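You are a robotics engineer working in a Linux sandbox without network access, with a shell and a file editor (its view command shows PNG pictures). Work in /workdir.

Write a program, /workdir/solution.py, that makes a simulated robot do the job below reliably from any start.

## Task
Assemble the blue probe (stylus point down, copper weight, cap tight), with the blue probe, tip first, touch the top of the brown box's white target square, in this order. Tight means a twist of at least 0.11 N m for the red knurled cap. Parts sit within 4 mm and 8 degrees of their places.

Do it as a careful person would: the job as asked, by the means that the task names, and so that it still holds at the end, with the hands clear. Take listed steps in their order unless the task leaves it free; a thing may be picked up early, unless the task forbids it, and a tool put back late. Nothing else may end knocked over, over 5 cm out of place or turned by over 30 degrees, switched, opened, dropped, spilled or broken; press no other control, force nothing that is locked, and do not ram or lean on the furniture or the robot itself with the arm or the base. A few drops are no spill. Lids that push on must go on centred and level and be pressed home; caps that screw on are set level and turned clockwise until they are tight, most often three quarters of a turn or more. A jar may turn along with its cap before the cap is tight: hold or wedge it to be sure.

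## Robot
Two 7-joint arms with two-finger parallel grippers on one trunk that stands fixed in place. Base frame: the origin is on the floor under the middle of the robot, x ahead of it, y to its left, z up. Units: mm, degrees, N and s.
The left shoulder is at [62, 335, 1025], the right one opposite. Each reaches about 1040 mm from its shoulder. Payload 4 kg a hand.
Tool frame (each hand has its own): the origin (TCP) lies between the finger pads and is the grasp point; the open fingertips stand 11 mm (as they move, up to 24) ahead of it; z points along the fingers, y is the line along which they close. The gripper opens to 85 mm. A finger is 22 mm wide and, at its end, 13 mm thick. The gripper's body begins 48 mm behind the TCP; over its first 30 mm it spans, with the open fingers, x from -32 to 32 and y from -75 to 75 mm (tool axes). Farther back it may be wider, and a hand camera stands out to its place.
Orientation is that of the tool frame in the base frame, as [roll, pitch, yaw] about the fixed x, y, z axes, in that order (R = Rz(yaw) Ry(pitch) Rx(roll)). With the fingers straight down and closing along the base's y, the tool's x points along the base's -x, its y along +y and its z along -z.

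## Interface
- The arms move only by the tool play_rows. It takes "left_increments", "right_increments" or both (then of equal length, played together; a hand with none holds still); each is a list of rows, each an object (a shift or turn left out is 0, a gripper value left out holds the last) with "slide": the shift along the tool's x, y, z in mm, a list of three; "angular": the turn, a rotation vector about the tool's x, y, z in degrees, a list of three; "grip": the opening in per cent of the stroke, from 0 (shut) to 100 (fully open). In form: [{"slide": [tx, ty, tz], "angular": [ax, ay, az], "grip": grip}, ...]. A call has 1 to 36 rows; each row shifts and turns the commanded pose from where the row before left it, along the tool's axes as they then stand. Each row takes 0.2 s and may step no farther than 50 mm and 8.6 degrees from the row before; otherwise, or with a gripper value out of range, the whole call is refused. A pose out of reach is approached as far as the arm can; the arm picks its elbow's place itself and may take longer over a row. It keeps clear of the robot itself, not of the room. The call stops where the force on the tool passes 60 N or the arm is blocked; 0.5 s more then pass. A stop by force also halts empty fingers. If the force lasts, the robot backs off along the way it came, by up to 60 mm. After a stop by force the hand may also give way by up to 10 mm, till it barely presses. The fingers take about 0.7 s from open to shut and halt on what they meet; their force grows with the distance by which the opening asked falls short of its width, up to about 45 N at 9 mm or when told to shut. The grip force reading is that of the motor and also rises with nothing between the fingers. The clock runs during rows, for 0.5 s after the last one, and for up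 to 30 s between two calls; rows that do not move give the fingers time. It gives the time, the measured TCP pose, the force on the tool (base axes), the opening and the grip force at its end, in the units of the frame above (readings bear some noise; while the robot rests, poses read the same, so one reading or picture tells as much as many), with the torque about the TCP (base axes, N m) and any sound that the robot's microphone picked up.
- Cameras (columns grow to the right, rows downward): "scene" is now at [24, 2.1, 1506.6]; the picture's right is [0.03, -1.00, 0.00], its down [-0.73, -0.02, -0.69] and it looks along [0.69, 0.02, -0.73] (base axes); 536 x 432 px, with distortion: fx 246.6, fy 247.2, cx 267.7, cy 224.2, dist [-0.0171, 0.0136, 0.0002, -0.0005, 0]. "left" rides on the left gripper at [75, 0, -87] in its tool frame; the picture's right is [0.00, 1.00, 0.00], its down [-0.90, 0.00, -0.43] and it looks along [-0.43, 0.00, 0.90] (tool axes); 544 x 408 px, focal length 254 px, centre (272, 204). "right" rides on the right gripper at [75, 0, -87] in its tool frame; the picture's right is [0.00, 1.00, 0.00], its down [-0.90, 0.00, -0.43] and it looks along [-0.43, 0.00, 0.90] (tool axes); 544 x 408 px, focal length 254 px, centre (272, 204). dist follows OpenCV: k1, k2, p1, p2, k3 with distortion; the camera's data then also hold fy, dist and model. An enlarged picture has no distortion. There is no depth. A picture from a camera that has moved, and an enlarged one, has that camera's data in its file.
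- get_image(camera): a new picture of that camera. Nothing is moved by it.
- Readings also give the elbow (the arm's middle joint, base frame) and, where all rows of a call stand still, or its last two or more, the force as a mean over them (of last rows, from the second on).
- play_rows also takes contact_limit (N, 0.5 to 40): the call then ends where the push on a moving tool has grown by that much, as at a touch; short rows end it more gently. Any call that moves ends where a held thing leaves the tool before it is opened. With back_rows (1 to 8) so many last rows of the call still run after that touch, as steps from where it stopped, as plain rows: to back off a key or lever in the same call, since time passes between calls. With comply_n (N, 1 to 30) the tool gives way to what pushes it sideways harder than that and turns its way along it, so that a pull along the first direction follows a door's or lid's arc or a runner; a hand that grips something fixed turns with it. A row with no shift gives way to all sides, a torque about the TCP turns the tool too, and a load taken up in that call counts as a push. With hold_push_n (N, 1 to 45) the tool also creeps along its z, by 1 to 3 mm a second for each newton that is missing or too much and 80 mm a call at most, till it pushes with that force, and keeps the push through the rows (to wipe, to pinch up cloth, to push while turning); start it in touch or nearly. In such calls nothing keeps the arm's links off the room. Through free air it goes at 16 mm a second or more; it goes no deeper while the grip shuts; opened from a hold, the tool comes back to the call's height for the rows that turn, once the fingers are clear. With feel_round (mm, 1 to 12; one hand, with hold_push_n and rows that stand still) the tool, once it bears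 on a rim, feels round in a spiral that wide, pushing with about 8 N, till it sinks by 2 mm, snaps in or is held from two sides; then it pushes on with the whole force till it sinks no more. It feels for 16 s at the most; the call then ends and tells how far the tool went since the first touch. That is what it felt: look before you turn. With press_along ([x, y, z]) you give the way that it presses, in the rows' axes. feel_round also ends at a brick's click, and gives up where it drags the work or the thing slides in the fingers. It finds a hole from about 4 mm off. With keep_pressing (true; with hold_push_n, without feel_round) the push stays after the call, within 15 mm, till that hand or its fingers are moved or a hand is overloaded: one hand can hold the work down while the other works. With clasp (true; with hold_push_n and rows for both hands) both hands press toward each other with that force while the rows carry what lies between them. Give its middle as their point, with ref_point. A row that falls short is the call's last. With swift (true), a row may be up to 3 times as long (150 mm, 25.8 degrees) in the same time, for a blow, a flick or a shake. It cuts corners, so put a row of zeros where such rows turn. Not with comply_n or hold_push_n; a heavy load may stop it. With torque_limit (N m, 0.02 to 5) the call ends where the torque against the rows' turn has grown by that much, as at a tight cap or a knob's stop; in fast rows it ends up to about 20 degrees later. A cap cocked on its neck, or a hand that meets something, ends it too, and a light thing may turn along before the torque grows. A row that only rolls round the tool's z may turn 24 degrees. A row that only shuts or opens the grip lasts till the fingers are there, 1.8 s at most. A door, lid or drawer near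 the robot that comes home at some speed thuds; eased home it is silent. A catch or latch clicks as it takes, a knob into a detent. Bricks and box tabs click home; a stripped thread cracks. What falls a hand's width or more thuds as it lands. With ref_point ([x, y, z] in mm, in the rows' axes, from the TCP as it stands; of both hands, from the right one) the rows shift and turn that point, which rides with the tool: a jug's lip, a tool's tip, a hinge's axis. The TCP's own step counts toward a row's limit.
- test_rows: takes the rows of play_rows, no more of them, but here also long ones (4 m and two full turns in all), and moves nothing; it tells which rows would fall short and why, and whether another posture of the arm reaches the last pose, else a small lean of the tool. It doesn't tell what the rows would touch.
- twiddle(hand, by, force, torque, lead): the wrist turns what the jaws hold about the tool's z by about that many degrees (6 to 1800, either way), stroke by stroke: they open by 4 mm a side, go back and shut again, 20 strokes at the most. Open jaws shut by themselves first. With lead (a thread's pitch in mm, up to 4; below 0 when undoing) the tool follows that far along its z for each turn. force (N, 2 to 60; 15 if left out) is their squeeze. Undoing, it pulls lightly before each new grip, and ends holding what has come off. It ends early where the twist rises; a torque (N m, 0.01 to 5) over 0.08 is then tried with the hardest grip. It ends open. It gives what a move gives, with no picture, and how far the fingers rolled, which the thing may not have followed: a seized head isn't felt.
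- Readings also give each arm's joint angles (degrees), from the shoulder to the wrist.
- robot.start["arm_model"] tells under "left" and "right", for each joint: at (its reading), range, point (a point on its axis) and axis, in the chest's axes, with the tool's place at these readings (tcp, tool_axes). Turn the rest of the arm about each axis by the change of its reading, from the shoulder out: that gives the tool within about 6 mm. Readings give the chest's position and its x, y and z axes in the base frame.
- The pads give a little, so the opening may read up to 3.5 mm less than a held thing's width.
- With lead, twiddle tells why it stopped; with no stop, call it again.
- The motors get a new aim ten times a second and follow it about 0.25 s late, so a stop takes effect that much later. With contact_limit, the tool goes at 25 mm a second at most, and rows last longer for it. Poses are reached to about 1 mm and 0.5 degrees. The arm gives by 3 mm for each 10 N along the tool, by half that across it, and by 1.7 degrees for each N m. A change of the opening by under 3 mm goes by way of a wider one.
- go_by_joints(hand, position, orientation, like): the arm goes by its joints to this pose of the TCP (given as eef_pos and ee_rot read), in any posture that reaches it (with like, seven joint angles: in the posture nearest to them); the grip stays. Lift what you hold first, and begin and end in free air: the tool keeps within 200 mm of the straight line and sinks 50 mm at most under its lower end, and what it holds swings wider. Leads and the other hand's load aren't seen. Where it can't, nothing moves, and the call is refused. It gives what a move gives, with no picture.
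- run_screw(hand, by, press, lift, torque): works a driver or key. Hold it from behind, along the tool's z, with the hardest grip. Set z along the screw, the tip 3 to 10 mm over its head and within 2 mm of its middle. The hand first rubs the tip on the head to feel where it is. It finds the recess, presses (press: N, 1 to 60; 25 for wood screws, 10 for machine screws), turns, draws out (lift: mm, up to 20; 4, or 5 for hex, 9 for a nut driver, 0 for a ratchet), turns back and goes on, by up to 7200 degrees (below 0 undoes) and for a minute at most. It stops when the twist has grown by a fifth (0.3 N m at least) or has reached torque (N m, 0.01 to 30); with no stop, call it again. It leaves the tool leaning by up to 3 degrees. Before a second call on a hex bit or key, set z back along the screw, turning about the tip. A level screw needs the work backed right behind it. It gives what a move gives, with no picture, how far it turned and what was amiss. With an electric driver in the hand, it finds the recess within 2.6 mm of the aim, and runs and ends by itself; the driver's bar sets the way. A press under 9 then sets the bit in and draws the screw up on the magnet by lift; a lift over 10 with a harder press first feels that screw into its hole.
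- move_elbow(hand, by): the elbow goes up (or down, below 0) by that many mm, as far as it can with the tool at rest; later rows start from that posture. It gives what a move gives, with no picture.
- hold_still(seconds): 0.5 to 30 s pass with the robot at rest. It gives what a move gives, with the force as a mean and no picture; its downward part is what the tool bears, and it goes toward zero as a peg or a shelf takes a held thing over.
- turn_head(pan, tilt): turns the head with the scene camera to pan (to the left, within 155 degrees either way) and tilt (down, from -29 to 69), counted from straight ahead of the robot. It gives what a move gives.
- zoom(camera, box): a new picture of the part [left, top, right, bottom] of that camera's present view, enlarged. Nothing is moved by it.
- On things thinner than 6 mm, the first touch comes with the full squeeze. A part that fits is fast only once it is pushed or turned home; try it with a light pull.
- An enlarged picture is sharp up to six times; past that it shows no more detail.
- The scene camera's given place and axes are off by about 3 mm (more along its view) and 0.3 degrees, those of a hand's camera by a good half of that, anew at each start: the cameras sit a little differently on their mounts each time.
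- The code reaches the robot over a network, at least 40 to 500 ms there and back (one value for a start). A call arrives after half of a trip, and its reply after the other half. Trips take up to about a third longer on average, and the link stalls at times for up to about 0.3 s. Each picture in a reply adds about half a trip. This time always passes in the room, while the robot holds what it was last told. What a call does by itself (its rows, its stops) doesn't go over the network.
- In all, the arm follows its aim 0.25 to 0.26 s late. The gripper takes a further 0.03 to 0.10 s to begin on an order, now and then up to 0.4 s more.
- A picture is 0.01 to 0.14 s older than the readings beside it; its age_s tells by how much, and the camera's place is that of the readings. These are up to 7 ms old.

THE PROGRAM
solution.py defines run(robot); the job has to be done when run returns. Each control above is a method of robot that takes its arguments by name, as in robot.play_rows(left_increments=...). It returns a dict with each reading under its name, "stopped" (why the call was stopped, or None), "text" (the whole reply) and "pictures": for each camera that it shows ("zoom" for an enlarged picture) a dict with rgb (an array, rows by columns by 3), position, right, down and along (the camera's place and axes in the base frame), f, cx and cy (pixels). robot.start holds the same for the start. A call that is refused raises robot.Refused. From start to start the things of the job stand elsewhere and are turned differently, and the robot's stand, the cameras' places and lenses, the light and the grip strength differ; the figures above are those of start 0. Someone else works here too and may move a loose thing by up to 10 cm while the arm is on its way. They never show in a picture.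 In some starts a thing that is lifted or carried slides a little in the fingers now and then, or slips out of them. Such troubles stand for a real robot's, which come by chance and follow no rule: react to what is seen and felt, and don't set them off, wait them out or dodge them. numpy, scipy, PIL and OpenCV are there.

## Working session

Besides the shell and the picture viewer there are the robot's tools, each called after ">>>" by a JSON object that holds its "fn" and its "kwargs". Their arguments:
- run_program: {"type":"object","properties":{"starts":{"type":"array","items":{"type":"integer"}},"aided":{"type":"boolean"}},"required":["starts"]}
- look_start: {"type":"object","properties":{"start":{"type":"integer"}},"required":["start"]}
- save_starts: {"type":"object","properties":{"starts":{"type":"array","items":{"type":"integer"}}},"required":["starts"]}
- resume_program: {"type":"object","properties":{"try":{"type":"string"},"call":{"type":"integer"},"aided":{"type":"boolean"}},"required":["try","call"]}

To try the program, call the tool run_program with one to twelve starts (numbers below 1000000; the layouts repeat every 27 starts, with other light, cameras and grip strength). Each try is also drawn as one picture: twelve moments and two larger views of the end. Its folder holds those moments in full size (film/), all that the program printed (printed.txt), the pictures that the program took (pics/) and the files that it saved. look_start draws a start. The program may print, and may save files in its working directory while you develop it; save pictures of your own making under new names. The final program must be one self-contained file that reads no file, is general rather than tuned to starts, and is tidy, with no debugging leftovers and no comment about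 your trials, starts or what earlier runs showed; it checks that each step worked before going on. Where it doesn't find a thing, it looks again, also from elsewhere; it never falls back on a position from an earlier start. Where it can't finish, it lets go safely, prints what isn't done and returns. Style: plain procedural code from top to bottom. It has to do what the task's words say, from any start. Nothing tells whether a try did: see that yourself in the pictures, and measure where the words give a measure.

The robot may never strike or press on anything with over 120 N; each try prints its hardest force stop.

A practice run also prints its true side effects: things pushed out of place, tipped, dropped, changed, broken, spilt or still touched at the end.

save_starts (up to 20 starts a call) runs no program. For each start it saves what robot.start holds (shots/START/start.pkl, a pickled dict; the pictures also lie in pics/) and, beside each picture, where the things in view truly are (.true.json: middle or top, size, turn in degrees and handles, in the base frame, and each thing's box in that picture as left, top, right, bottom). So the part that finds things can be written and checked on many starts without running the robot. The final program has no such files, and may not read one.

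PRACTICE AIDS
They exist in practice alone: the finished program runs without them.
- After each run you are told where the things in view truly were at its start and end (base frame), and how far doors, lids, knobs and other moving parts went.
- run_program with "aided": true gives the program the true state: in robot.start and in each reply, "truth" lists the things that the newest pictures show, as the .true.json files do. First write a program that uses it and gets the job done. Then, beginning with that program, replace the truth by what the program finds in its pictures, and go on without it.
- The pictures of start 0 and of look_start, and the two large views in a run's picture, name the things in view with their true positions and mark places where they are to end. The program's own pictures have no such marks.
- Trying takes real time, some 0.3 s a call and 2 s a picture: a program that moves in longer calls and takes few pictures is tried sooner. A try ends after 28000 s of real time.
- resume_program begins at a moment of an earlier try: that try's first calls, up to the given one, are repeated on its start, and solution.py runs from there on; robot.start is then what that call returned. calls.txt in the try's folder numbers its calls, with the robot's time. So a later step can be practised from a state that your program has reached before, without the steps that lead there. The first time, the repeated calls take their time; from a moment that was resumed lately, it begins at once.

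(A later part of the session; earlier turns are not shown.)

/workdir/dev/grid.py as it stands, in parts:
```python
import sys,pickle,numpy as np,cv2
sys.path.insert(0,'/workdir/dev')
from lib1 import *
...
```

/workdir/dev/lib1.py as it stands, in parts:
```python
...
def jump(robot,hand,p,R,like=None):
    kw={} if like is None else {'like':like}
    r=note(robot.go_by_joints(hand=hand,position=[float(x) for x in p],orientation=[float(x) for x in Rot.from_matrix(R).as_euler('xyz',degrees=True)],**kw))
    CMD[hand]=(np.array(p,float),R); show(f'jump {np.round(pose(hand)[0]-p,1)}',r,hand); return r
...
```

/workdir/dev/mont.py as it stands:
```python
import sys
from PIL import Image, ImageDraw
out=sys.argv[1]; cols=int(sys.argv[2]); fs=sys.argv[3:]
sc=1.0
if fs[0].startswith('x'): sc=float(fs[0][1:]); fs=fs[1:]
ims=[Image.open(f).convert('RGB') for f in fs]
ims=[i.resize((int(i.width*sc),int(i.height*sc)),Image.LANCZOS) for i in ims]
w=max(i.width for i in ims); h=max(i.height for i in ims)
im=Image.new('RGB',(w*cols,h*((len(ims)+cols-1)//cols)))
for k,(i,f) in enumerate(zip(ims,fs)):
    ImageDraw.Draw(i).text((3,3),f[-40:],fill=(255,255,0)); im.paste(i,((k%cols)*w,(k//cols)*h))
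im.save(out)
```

View /workdir/pics/a.png

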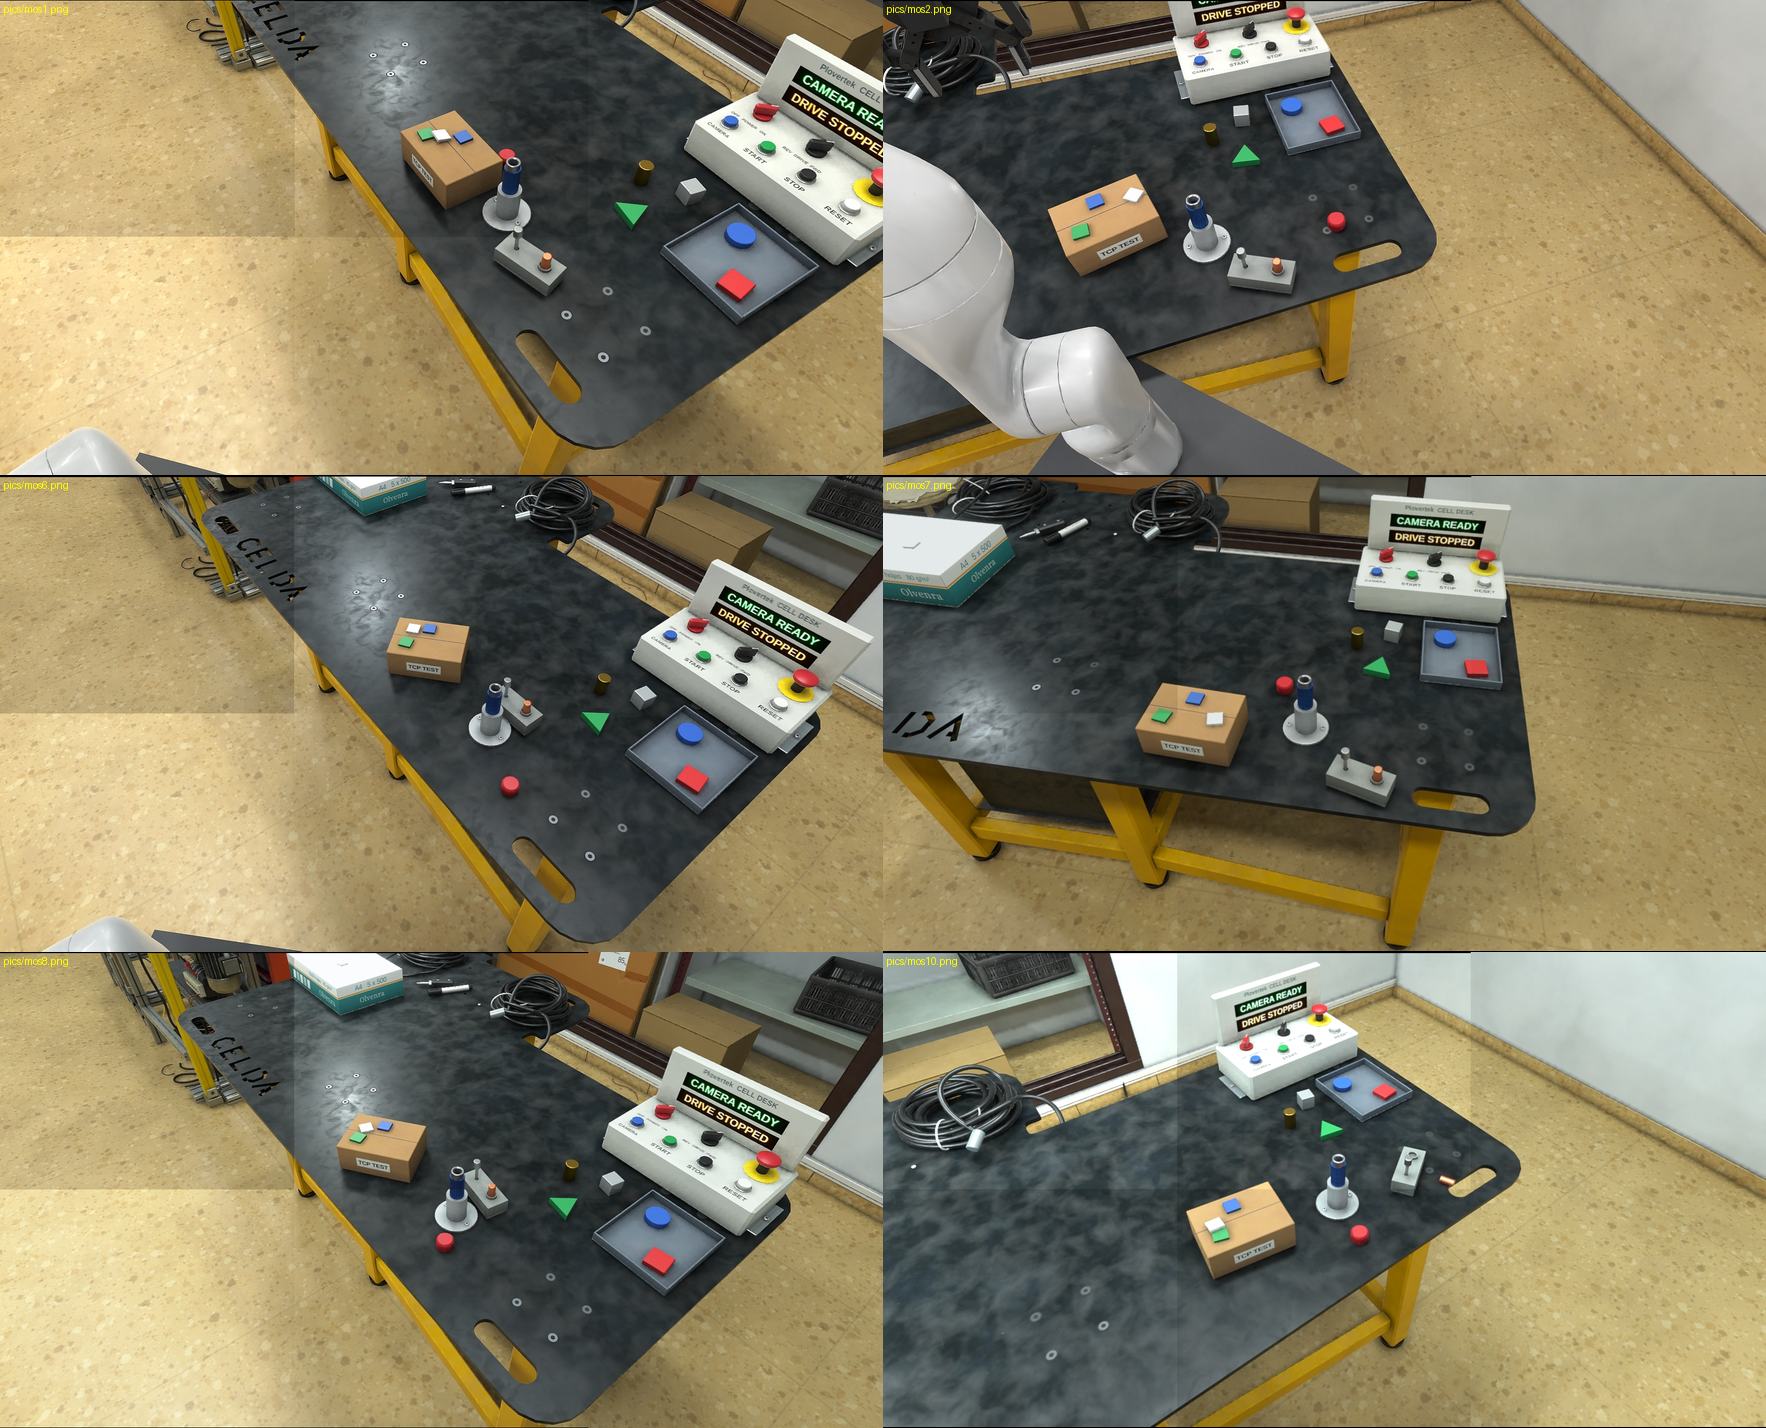

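```bash
cd /workdir; cat > dev/core0.py <<'E'
import cv2, numpy as np, pickle
from scipy.spatial.transform import Rotation
UP=np.array([0,0,1.])
def unit(v): return v/np.maximum(np.linalg.norm(v,axis=-1,keepdims=True),1e-9)
def turn(v): return Rotation.from_rotvec(np.radians(v)).as_matrix()
def as_pic(z): return dict(rgb=z['rgb'],position=np.array(z['position'],float),axes=np.column_stack([z['right'],z['down'],z['along']]),f=z['f'],centre=np.array([z['cx'],z['cy']])-0.5)
def project(pic,pts):
    d=(pts-pic['position'])@pic['axes']
    return d[...,:2]/d[...,2:]*pic['f']+pic['centre']
def ray(pic,uv): return unit(pic['axes']@np.r_[(np.array(uv)-pic['centre'])/pic['f'],1])
def hr(pic,uv,axis_xy,side=True):
    "height and radius of a silhouette point of an upright solid"
    d=ray(pic,uv); o=pic['position']; t=(np.array(axis_xy)-o[:2])@d[:2]/(d[:2]@d[:2]); P=o+t*d
    return round(P[2],1), round(np.linalg.norm(P[:2]-axis_xy),1)
E
python3 - <<'E'
import sys; sys.path.insert(0,'/workdir/dev')
from core0 import *
from PIL import Image
def gridded(f,xy,z0,z1,rmax,crop,out,k=3):
    z=pickle.load(open(f,'rb')); z=z[0] if isinstance(z,tuple) else z
    pic=as_pic(z); im=cv2.resize(pic['rgb'],None,fx=k,fy=k,interpolation=cv2.INTER_CUBIC)
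    im=(255*(im/255.)**0.7).astype(np.uint8)
    e1=unit(np.r_[pic['position'][:2]-xy,0]); e2=np.cross(UP,e1)
    P=lambda r,h: tuple(int(round((x+0.5)*k-0.5)) for x in project(pic,np.r_[xy,h]+r*e2))
    for h in range(z0,z1+1,5):
        cv2.line(im,P(-rmax,h),P(rmax,h),(0,255,0) if h%10==0 else (0,110,0),1)
        if h%10==0: cv2.putText(im,str(h),P(rmax+1,h),0,0.45,(255,255,0))
    for r in range(-rmax,rmax+1,5): cv2.line(im,P(r,z0),P(r,z1),(255,0,0) if r==0 else (0,110,0),1)
    x0,y0,x1,y1=[c*k for c in crop]; Image.fromarray(im[y0:y1,x0:x1]).save(out)
gridded('/workdir/runs/011_start0/lifted_h.pkl',np.array([612,38.3]),895,1020,20,(190,70,370,380),'/workdir/pics/g1.png')
gridded('/workdir/runs/011_start0/back.pkl',np.array([610,39.]),800,930,20,(170,50,390,408),'/workdir/pics/g2.png')
gridded('/workdir/runs/004_start0/probe_side.pkl',np.array([610,40.]),800,920,40,(160,0,390,360),'/workdir/pics/g3.png')
E
python3 dev/mont.py pics/a.png 3 x0.8 pics/g1.png pics/g2.png pics/g3.png
```

```text
(no output)
```

View /workdir/pics/a.png

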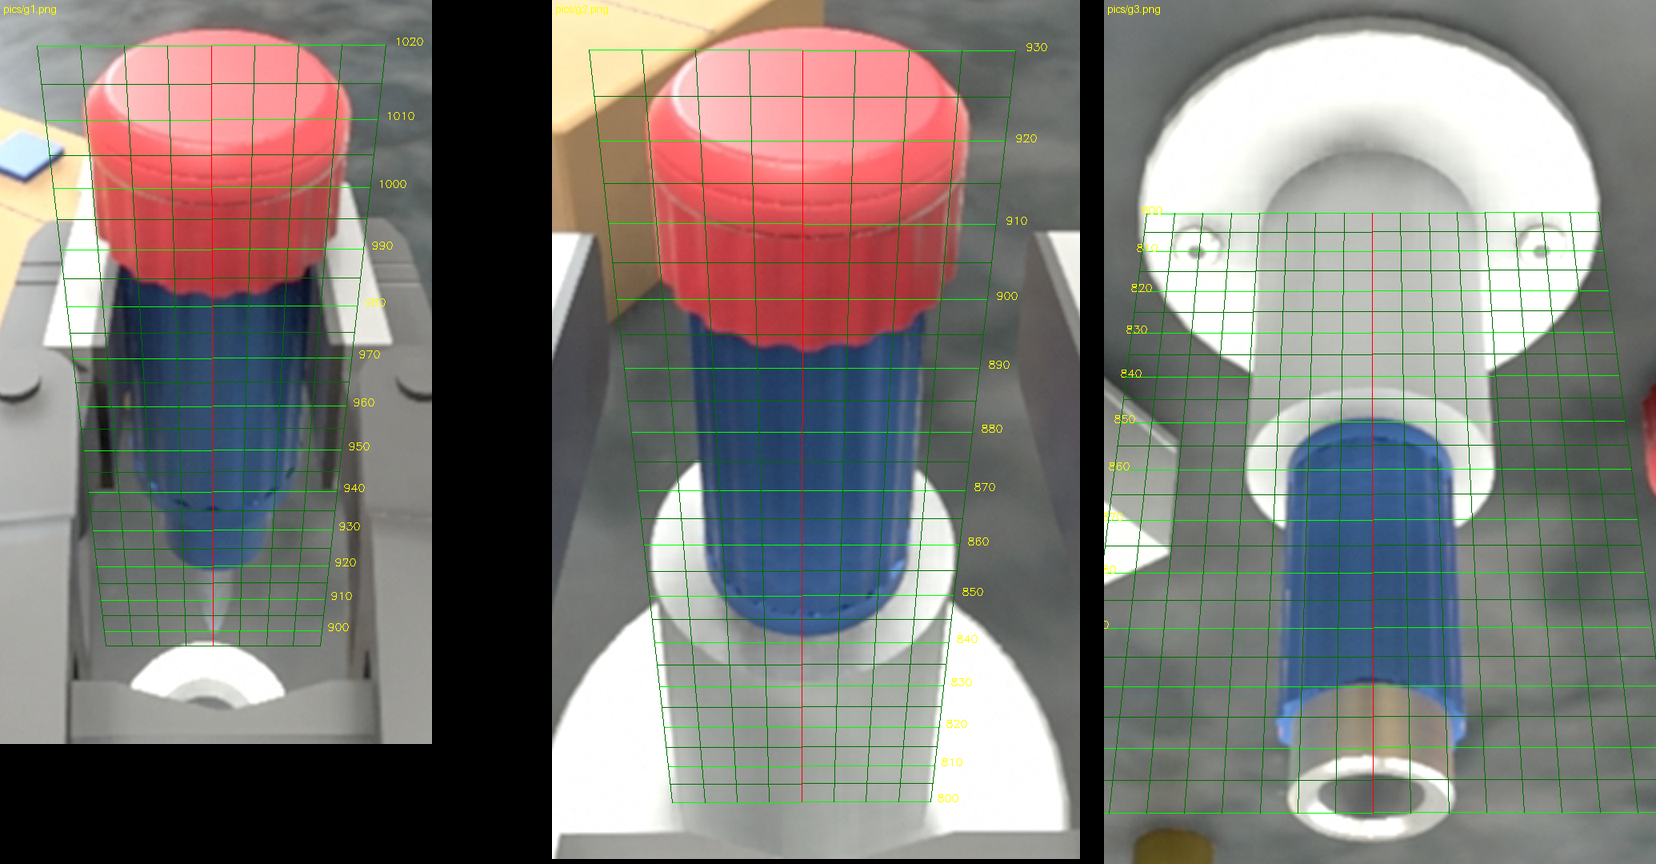

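```bash
cd /workdir; ls; ls dev runs pics; cat dev/lib1.py; cat dev/core0.py; cat dev/mos.py; cat dev/mont.py; cat solution.py
```

```text
dev
pics
runs
shots
solution.py
start0
survey.py
dev:
core0.py
grid.py
lib0.py
lib1.py
mont.py
mos.py

pics:
a.png
g1.png
g2.png
g3.png
m0.png
m1.png
m2.png
mos0.png
mos1.png
mos10.png
mos11.png
mos2.png
mos3.png
mos4.png
mos5.png
mos6.png
mos7.png
mos8.png
mos9.png

runs:
002_start1
004_start0
005_start0
006_start5
007_start5
008_start5
009_start0
010_start0
011_start0
012_start0
012_start1
012_start10
012_start11
012_start2
012_start3
012_start4
012_start5
012_start6
012_start7
012_start8
012_start9
import numpy as np, cv2, json, pickle
from scipy.spatial.transform import Rotation as Rot
from PIL import Image
LAST={}; CMD={}
def pose(hand):
    return np.array(LAST[hand+'_eef_pos'],float), Rot.from_euler('xyz',LAST[hand+'_ee_rot'],degrees=True).as_matrix()
def note(r):
    LAST.update({k:v for k,v in r.items() if k!='pictures'}); return r
def frame(head,tilt):
    h=np.array([np.cos(np.radians(head)),np.sin(np.radians(head)),0]); c,s=np.cos(np.radians(tilt)),np.sin(np.radians(tilt))
    x=c*h+[0,0,s]; z=s*h-[0,0,c]
    return np.column_stack([x,np.cross(z,x),z])
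def rows_to(p0,R0,p1,R1,step=40,turn=8,grip=None):
    rv=Rot.from_matrix(R0.T@R1).as_rotvec(degrees=True)
    n=int(max(1,np.ceil(np.linalg.norm(p1-p0)/step),np.ceil(np.linalg.norm(rv)/turn)))
    rows=[]
    for i in range(n):
        R=R0@Rot.from_rotvec(rv*i/n,degrees=True).as_matrix()
        row={'slide':[float(x) for x in R.T@(p1-p0)/n],'angular':[float(x) for x in rv/n]}
        if grip is not None: row['grip']=grip
        rows.append(row)
    return rows
def extra(r):
    return [l for l in r['text'].split('\n') if not l.startswith(('left_','right_','chest','head','clock')) and 'joints allow' not in l]
def show(tag,r,h):
    print(tag,r[h+'_eef_pos'],r[h+'_ee_rot'],'F',r[h+'_contact_force'],'T',r[h+'_torque'],'gap',r[h+'_finger_gap'],r[h+'_finger_force'],np.round(r[h+'_joint angles']).astype(int).tolist(),extra(r))
def move(robot,hand,p,R=None,step=40,grip=None,**kw):
    p0,R0=CMD[hand]; p=np.array(p,float)
    if R is None: R=R0
    rows=rows_to(p0,R0,p,R,step,grip=grip)
    for i in range(0,len(rows),36):
        r=note(robot.play_rows(**{hand+'_increments':rows[i:i+36]},**kw))
        if r['stopped']: break
    CMD[hand]=(p,R) if not r['stopped'] and 'out of reach' not in r['text'] else pose(hand)
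    show(f'{hand} err {np.round(pose(hand)[0]-p,1)} {np.round(Rot.from_matrix(pose(hand)[1]@R.T).as_rotvec(degrees=True),1)}',r,hand)
    return r
def jump(robot,hand,p,R,like=None):
    kw={} if like is None else {'like':like}
    r=note(robot.go_by_joints(hand=hand,position=[float(x) for x in p],orientation=[float(x) for x in Rot.from_matrix(R).as_euler('xyz',degrees=True)],**kw))
    CMD[hand]=(np.array(p,float),R); show(f'jump {np.round(pose(hand)[0]-p,1)}',r,hand); return r
def grip(robot,hand,mm):
    r=note(robot.play_rows(**{hand+'_increments':[{'grip':mm/0.85}]})); show('grip',r,hand); return r
def descend(robot,hand,p,R,heights,**kw):
    "go down over p through the heights, trimming the sideways error on the way"
    p=np.array(p,float); off=np.zeros(3); Rc=R
    for h in heights:
        r=move(robot,hand,p+off+[0,0,h],Rc,step=10,**kw)
        if r['stopped']: break
        e=pose(hand)[0]-(p+[0,0,h]); off-=e; Rc=R@pose(hand)[1].T@Rc
        print('     miss',np.round(e,1))
    return r
def truth(r):
    return {t['name']:t for t in r['truth']}
def proj(pic,P):
    d=np.array(P,float)-pic['position']
    return np.array([pic['cx']+pic['f']*(d@pic['right'])/(d@pic['along']),pic['cy']+pic['f']*(d@pic['down'])/(d@pic['along'])])
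def handcam(hand):
    p,R=pose(hand)
    return dict(position=p+R@CAMP,right=R[:,1],down=R@[-0.9027,0,-0.4303],along=R@CAMA,f=253.7,cx=272,cy=204)
def zoom_at(robot,cam,P,mm,name,pic=None):
    pic=pic or handcam(cam)
    c=proj(pic,P); d=(np.array(P,float)-pic['position'])@pic['along']; h=mm/2*pic['f']/d
    box=[int(max(0,c[0]-h*4/3)),int(max(0,c[1]-h)),int(min(536,c[0]+h*4/3)),int(min(408,c[1]+h))]
    r=robot.zoom(camera=cam,box=box); z=r['pictures']['zoom']
    Image.fromarray(z['rgb']).save(name+'.png'); pickle.dump((z,LAST.copy(),r.get('truth')),open(name+'.pkl','wb'))
    if 'truth' in r: print(name,[(t['name'],t['centre'],t['yaw'],t['tilt']) for t in r['truth'] if t['name'] in ('steel stylus','copper weight','red knurled cap','blue probe','white target square')])
    return z
CAMP=np.array([75,0,-87.]); CAMA=np.array([-0.4303,0,0.9027])
def begin(robot):
    note(robot.start)
    for h in ('left','right'): CMD[h]=pose(h)
def posture(hand,p,R):
    s=1 if hand=='left' else -1
    D=np.array(p,float)-310*R[:,2]-[62,335*s,1025]; d=np.linalg.norm(D); U,F=420.,314.
    az=np.degrees(np.arctan2(D[1],D[0])); el=np.degrees(np.arcsin(D[2]/d))
    al=np.degrees(np.arccos(np.clip((U*U+d*d-F*F)/(2*U*d),-1,1))); j4=180-np.degrees(np.arccos(np.clip((U*U+F*F-d*d)/(2*U*F),-1,1)))
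    j2=90-el-al
    M=Rot.from_euler('ZY',[az,j2+j4],degrees=True).as_matrix().T@R@np.diag([-1,-1,1])
    j5,j6,j7=Rot.from_matrix(M).as_euler('ZYZ',degrees=True)
    return [float(x) for x in (-s*az,j2,0,j4,s*j5,j6,s*j7)]
tip=lambda P,R,k=23.5: np.array(P,float)-R[:,2]*k
import cv2, numpy as np, pickle
from scipy.spatial.transform import Rotation
UP=np.array([0,0,1.])
def unit(v): return v/np.maximum(np.linalg.norm(v,axis=-1,keepdims=True),1e-9)
def turn(v): return Rotation.from_rotvec(np.radians(v)).as_matrix()
def as_pic(z): return dict(rgb=z['rgb'],position=np.array(z['position'],float),axes=np.column_stack([z['right'],z['down'],z['along']]),f=z['f'],centre=np.array([z['cx'],z['cy']])-0.5)
def project(pic,pts):
    d=(pts-pic['position'])@pic['axes']
    return d[...,:2]/d[...,2:]*pic['f']+pic['centre']
def ray(pic,uv): return unit(pic['axes']@np.r_[(np.array(uv)-pic['centre'])/pic['f'],1])
def hr(pic,uv,axis_xy,side=True):
    "height and radius of a silhouette point of an upright solid"
    d=ray(pic,uv); o=pic['position']; t=(np.array(axis_xy)-o[:2])@d[:2]/(d[:2]@d[:2]); P=o+t*d
    return round(P[2],1), round(np.linalg.norm(P[:2]-axis_xy),1)
import pickle,numpy as np,cv2
def stitch(tiles):
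    f=np.mean([t['f'] for t in tiles])
    lo=np.min([[-t['cx']*f/t['f'],-t['cy']*f/t['f']] for t in tiles],0)
    hi=np.max([[(t['rgb'].shape[1]-t['cx'])*f/t['f'],(t['rgb'].shape[0]-t['cy'])*f/t['f']] for t in tiles],0)
    size=tuple(int(x) for x in hi-lo); rgb=np.zeros((size[1],size[0],3),np.uint8)
    for t in tiles:
        k=f/t['f']; M=np.array([[k,0,-k*t['cx']-lo[0]],[0,k,-k*t['cy']-lo[1]]])
        cv2.warpAffine(t['rgb'],M,size,rgb,borderMode=cv2.BORDER_TRANSPARENT)
    return dict(tiles[0],rgb=rgb,f=f,cx=-lo[0],cy=-lo[1])
if __name__=='__main__':
    from PIL import Image
    for s in range(12):
        tiles,T=pickle.load(open(f'/workdir/runs/012_start{s}/tiles.pkl','rb'))
        Image.fromarray(stitch(tiles)['rgb']).save(f'/workdir/pics/mos{s}.png')
import sys
from PIL import Image, ImageDraw
out=sys.argv[1]; cols=int(sys.argv[2]); fs=sys.argv[3:]
sc=1.0
if fs[0].startswith('x'): sc=float(fs[0][1:]); fs=fs[1:]
ims=[Image.open(f).convert('RGB') for f in fs]
ims=[i.resize((int(i.width*sc),int(i.height*sc)),Image.LANCZOS) for i in ims]
w=max(i.width for i in ims); h=max(i.height for i in ims)
im=Image.new('RGB',(w*cols,h*((len(ims)+cols-1)//cols)))
for k,(i,f) in enumerate(zip(ims,fs)):
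    ImageDraw.Draw(i).text((3,3),f[-40:],fill=(255,255,0)); im.paste(i,((k%cols)*w,(k//cols)*h))
im.save(out)
import numpy as np, cv2, json, pickle
from scipy.spatial.transform import Rotation as Rot
from PIL import Image
LAST={}; CMD={}
def pose(hand):
    return np.array(LAST[hand+'_eef_pos'],float), Rot.from_euler('xyz',LAST[hand+'_ee_rot'],degrees=True).as_matrix()
def note(r):
    LAST.update({k:v for k,v in r.items() if k!='pictures'}); return r
def frame(head,tilt):
    h=np.array([np.cos(np.radians(head)),np.sin(np.radians(head)),0]); c,s=np.cos(np.radians(tilt)),np.sin(np.radians(tilt))
    x=c*h+[0,0,s]; z=s*h-[0,0,c]
    return np.column_stack([x,np.cross(z,x),z])
def rows_to(p0,R0,p1,R1,step=40,turn=8,grip=None):
    rv=Rot.from_matrix(R0.T@R1).as_rotvec(degrees=True)
    n=int(max(1,np.ceil(np.linalg.norm(p1-p0)/step),np.ceil(np.linalg.norm(rv)/turn)))
    rows=[]
    for i in range(n):
        R=R0@Rot.from_rotvec(rv*i/n,degrees=True).as_matrix()
        row={'slide':[float(x) for x in R.T@(p1-p0)/n],'angular':[float(x) for x in rv/n]}
        if grip is not None: row['grip']=grip
        rows.append(row)
    return rows
def extra(r):
    return [l for l in r['text'].split('\n') if not l.startswith(('left_','right_','chest','head','clock')) and 'joints allow' not in l]
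def show(tag,r,h):
    print(tag,r[h+'_eef_pos'],r[h+'_ee_rot'],'F',r[h+'_contact_force'],'T',r[h+'_torque'],'gap',r[h+'_finger_gap'],r[h+'_finger_force'],np.round(r[h+'_joint angles']).astype(int).tolist(),extra(r))
def move(robot,hand,p,R=None,step=40,grip=None,**kw):
    p0,R0=CMD[hand]; p=np.array(p,float)
    if R is None: R=R0
    rows=rows_to(p0,R0,p,R,step,grip=grip)
    for i in range(0,len(rows),36):
        r=note(robot.play_rows(**{hand+'_increments':rows[i:i+36]},**kw))
        if r['stopped']: break
    CMD[hand]=(p,R) if not r['stopped'] and 'out of reach' not in r['text'] else pose(hand)
    show(f'{hand} err {np.round(pose(hand)[0]-p,1)} {np.round(Rot.from_matrix(pose(hand)[1]@R.T).as_rotvec(degrees=True),1)}',r,hand)
    return r
def jump(robot,hand,p,R,like=None):
    kw={} if like is None else {'like':like}
    r=note(robot.go_by_joints(hand=hand,position=[float(x) for x in p],orientation=[float(x) for x in Rot.from_matrix(R).as_euler('xyz',degrees=True)],**kw))
    CMD[hand]=(np.array(p,float),R); show(f'jump {np.round(pose(hand)[0]-p,1)}',r,hand); return r
def grip(robot,hand,mm):
    r=note(robot.play_rows(**{hand+'_increments':[{'grip':mm/0.85}]})); show('grip',r,hand); return r
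def descend(robot,hand,p,R,heights,**kw):
    "go down over p through the heights, trimming the sideways error on the way"
    p=np.array(p,float); off=np.zeros(3); Rc=R
    for h in heights:
        r=move(robot,hand,p+off+[0,0,h],Rc,step=10,**kw)
        if r['stopped']: break
        e=pose(hand)[0]-(p+[0,0,h]); off-=e; Rc=R@pose(hand)[1].T@Rc
        print('     miss',np.round(e,1))
    return r
def truth(r):
    return {t['name']:t for t in r['truth']}
def proj(pic,P):
    d=np.array(P,float)-pic['position']
    return np.array([pic['cx']+pic['f']*(d@pic['right'])/(d@pic['along']),pic['cy']+pic['f']*(d@pic['down'])/(d@pic['along'])])
def handcam(hand):
    p,R=pose(hand)
    return dict(position=p+R@CAMP,right=R[:,1],down=R@[-0.9027,0,-0.4303],along=R@CAMA,f=253.7,cx=272,cy=204)
def zoom_at(robot,cam,P,mm,name,pic=None):
    pic=pic or handcam(cam)
    c=proj(pic,P); d=(np.array(P,float)-pic['position'])@pic['along']; h=mm/2*pic['f']/d
    box=[int(max(0,c[0]-h*4/3)),int(max(0,c[1]-h)),int(min(536,c[0]+h*4/3)),int(min(408,c[1]+h))]
    r=robot.zoom(camera=cam,box=box); z=r['pictures']['zoom']
    Image.fromarray(z['rgb']).save(name+'.png'); pickle.dump((z,LAST.copy(),r.get('truth')),open(name+'.pkl','wb'))
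    if 'truth' in r: print(name,[(t['name'],t['centre'],t['yaw'],t['tilt']) for t in r['truth'] if t['name'] in ('steel stylus','copper weight','red knurled cap','blue probe','white target square')])
    return z
CAMP=np.array([75,0,-87.]); CAMA=np.array([-0.4303,0,0.9027])
def begin(robot):
    note(robot.start)
    for h in ('left','right'): CMD[h]=pose(h)
def posture(hand,p,R):
    s=1 if hand=='left' else -1
    D=np.array(p,float)-310*R[:,2]-[62,335*s,1025]; d=np.linalg.norm(D); U,F=420.,314.
    az=np.degrees(np.arctan2(D[1],D[0])); el=np.degrees(np.arcsin(D[2]/d))
    al=np.degrees(np.arccos(np.clip((U*U+d*d-F*F)/(2*U*d),-1,1))); j4=180-np.degrees(np.arccos(np.clip((U*U+F*F-d*d)/(2*U*F),-1,1)))
    j2=90-el-al
    M=Rot.from_euler('ZY',[az,j2+j4],degrees=True).as_matrix().T@R@np.diag([-1,-1,1])
    j5,j6,j7=Rot.from_matrix(M).as_euler('ZYZ',degrees=True)
    return [float(x) for x in (-s*az,j2,0,j4,s*j5,j6,s*j7)]
tip=lambda P,R,k=23.5: np.array(P,float)-R[:,2]*k
def run(robot):
    begin(robot)
    for h,s in (('right',-1),('left',1)):
        p,R=np.array([274,s*588,1150.]),frame(s*50,0)
        jump(robot,h,p,R,posture(h,p,R))
    tiles=[]; T={}
    for v in (116,224):
        for u in (67,201,335):
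            r=robot.zoom(camera='scene',box=[u,v,u+134,v+108]); tiles.append(r['pictures']['zoom']); T.update(truth(r))
    print({k:v for k,v in tiles[0].items() if k!='rgb'},{k:v for k,v in tiles[4].items() if k!='rgb'})
    pickle.dump((tiles,T),open('tiles.pkl','wb'))
```

View /workdir/start0/pics/000_scene.png

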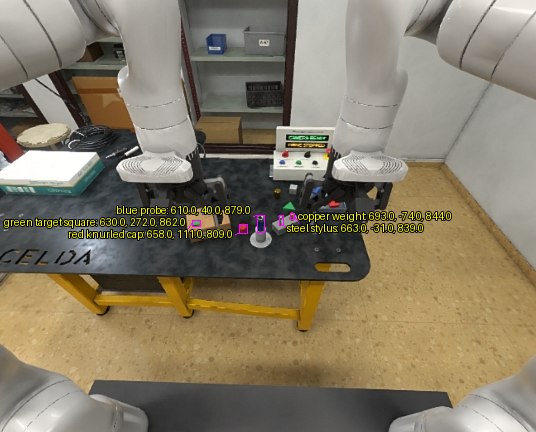

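```bash
cd /workdir; python dev/mont.py pics/a.png 2 x0.6 pics/mos0.png pics/mos1.png pics/mos2.png pics/mos10.png; ls runs/004_start0 runs/005_start0 runs/006_start5 runs/009_start0 runs/010_start0 runs/011_start0; python - <<'E'
import json,glob,pickle
for s in range(27):
    d=pickle.load(open(f'shots/{s}/start.pkl','rb'))
    T={}
    for f in glob.glob(f'shots/{s}/pics/*.true.json'):
        j=json.load(open(f))
        j=j if isinstance(j,list) else j.get('things',j)
        for t in j: T[t['name']]=t
    o=[]
    for n in ('blue probe','steel stylus','copper weight','red knurled cap','white target square'):
        t=T.get(n)
        o.append(f"{n.split()[-1][:3]} {[round(x) for x in t.get('centre',t.get('top',[0]))]} t{t.get('tilt')}" if t else n[:5]+' -')
    print(s,' | '.join(o))
print(list(T))
E
```

```text
runs/004_start0:
calls.txt
cap_side.pkl
cap_side.png
cap_top.pkl
cap_top.png
film
film.png
pics
printed.txt
probe_side.pkl
probe_side.png
probe_side_top.pkl
probe_side_top.png
probe_top.pkl
probe_top.png
rack_side.pkl
rack_side.png
rack_top.pkl
rack_top.png
solution.py

runs/005_start0:
calls.txt
film
film.png
fing0.pkl
fing0.png
fing20.pkl
fing20.png
fing30.pkl
fing30.png
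fing36.pkl
fing36.png
fing60.pkl
fing60.png
pics
printed.txt
solution.py
sty_done.pkl
sty_done.png
sty_held.pkl
sty_held.png
sty_in1.pkl
sty_in1.png
sty_in2.pkl
sty_in2.png
sty_over.pkl
sty_over.png
sty_pre.pkl
sty_pre.png
sty_pre2.pkl
sty_pre2.png

runs/006_start5:
calls.txt
cap_held.pkl
cap_held.png
cap_on.pkl
cap_on.png
cap_on_scene.pkl
cap_on_scene.png
film
film.png
hand_a.pkl
hand_a.png
pics
printed.txt
scene4.pkl
scene4.png
solution.py
sty_done.pkl
sty_done.png
sty_held.pkl
sty_held.png
sty_in.pkl
sty_in.png
w_done.pkl
w_done.png
w_held.pkl
w_held.png
w_in.pkl
w_in.png

runs/009_start0:
calls.txt
cap_on.pkl
cap_on.png
film
film.png
hold.pkl
hold.png
hold_pre.pkl
hold_pre.png
pics
printed.txt
solution.py
sty_done.pkl
sty_done.png
sty_held.pkl
sty_held.png
tight.pkl
tight.png
turned.pkl
turned.png
w_done.pkl
w_done.png

runs/010_start0:
calls.txt
cap_on.pkl
cap_on.png
film
film.png
hold.pkl
hold.png
hold_pre.pkl
hold_pre.png
pics
printed.txt
solution.py
tight.pkl
tight.png
turned.pkl
turned.png

runs/011_start0:
back.pkl
back.png
calls.txt
film
film.png
lifted.pkl
lifted.png
lifted_h.pkl
lifted_h.png
over.pkl
over.png
pics
printed.txt
solution.py
tight.pkl
tight.png
touch.pkl
touch.png
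touch_h.pkl
touch_h.png
0 pro [610, 40, 879] t0 | sty [663, -31, 839] t2 | wei [693, -74, 844] t0 | cap [658, 111, 809] t0 | squ [710, 216, 862] t0
1 pro [636, 57, 879] t0 | sty [547, 30, 839] t2 | wei [521, -16, 844] t0 | cap [758, 77, 809] t0 | squ [727, 188, 866] t14
2 pro [368, 424, 879] t0 | sty [342, 331, 839] t2 | wei [358, 280, 844] t0 | cap [501, 245, 809] t0 | squ [366, 555, 862] t0
3 pro [636, 57, 879] t0 | sty [579, -42, 839] t2 | wei [538, -76, 844] t0 | cap [658, -38, 809] t0 | squ [730, 210, 862] t0
4 pro [566, 57, 879] t0 | sty [490, 49, 839] t2 | wei [446, 19, 844] t0 | cap [553, -80, 809] t0 | squ [699, 248, 862] t0
5 pro [560, 40, 879] t0 | sty [537, -32, 839] t2 | wei [507, -76, 844] t0 | cap [637, -76, 809] t0 | squ [629, 237, 865] t13
6 pro [566, -14, 879] t0 | sty [629, -38, 839] t2 | wei [592, -76, 844] t0 | cap [444, -56, 809] t0 | squ [758, 160, 862] t0
7 pro [660, 140, 879] t0 | sty [561, 59, 839] t2 | wei [547, 8, 844] t0 | cap [753, 197, 809] t0 | squ [601, 277, 862] t0
8 pro [636, 57, 879] t0 | sty [711, 26, 839] t2 | wei [668, -4, 844] t0 | cap [567, 70, 809] t0 | squ [796, 257, 862] t0
9 pro [566, -14, 879] t0 | sty [484, -73, 839] t2 | wei [440, -103, 844] t0 | cap [576, 86, 809] t0 | squ [717, 50, 862] t0
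10 pro [651, 71, 879] t0 | sty [716, -51, 839] t2 | wei [733, -132, 807] t90 | cap [578, 23, 809] t0 | squ [521, 257, 866] t13
11 pro [660, 90, 879] t0 | sty [572, 46, 839] t2 | wei [585, -5, 844] t0 | cap [611, 118, 809] t0 | squ [677, 345, 865] t11
12 pro [660, 140, 879] t0 | sty [558, 113, 839] t2 | wei [554, 60, 844] t0 | cap [631, -18, 809] t0 | squ [711, 260, 865] t8
13 pro [610, -10, 879] t0 | sty [508, -13, 839] t2 | wei [537, -78, 844] t0 | cap [647, -70, 809] t0 | squ [683, 144, 865] t9
14 pro [636, 57, 879] t0 | sty [696, -2, 839] t2 | wei [682, -37, 844] t0 | cap [566, -4, 809] t0 | squ [682, 161, 862] t0
15 pro [566, 57, 879] t0 | sty [472, 121, 839] t2 | wei [443, 76, 844] t0 | cap [556, -67, 809] t0 | squ [686, 109, 862] t0
16 pro [560, 40, 879] t0 | sty [586, -41, 839] t2 | wei [601, -92, 844] t0 | cap [508, -27, 809] t0 | squ [601, 217, 862] t0
17 pro [566, -14, 879] t0 | sty [584, -98, 839] t2 | wei [542, -131, 844] t0 | cap [588, 144, 809] t0 | squ [756, 61, 862] t0
18 pro [560, -60, 879] t0 | sty [603, -197, 839] t2 | wei [578, -244, 844] t0 | cap [544, -127, 809] t0 | squ [535, 117, 865] t12
19 pro [566, 57, 879] t0 | sty [619, -20, 839] t2 | wei [582, -58, 844] t0 | cap [443, -32, 809] t0 | squ [645, 213, 862] t0
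20 pro [560, 140, 879] t0 | sty [495, 82, 839] t2 | wei [507, 43, 844] t0 | cap [596, -11, 809] t0 | squ [536, 268, 865] t9
21 pro [636, -14, 879] t0 | sty [568, 50, 839] t2 | wei [541, 27, 844] t0 | cap [630, 137, 809] t0 | squ [829, 37, 862] t0
22 pro [566, 57, 879] t0 | sty [496, -37, 839] t2 | wei [369, -101, 807] t90 | cap [574, -7, 809] t0 | squ [742, 156, 862] t0
23 pro [560, 40, 879] t0 | sty [604, -44, 839] t2 | wei [546, -193, 807] t90 | cap [493, -97, 809] t0 | squ [520, 121, 862] t0
24 pro [636, -85, 879] t0 | sty [543, -78, 839] t2 | wei [493, -97, 844] t0 | cap [601, 41, 809] t0 | squ [717, 17, 862] t0
25 pro [560, 40, 879] t0 | sty [571, -77, 839] t2 | wei [575, -130, 844] t0 | cap [473, -32, 809] t0 | squ [618, 232, 867] t0
26 pro [660, 40, 879] t0 | sty [590, 23, 839] t2 | wei [602, -28, 844] t0 | cap [733, 101, 809] t0 | squ [746, 268, 867] t0
['steel stylus', 'copper weight', 'red knurled cap', 'blue probe', 'white target square', 'green target square', 'grey stylus rack', 'blue target square', 'brown test box']
```

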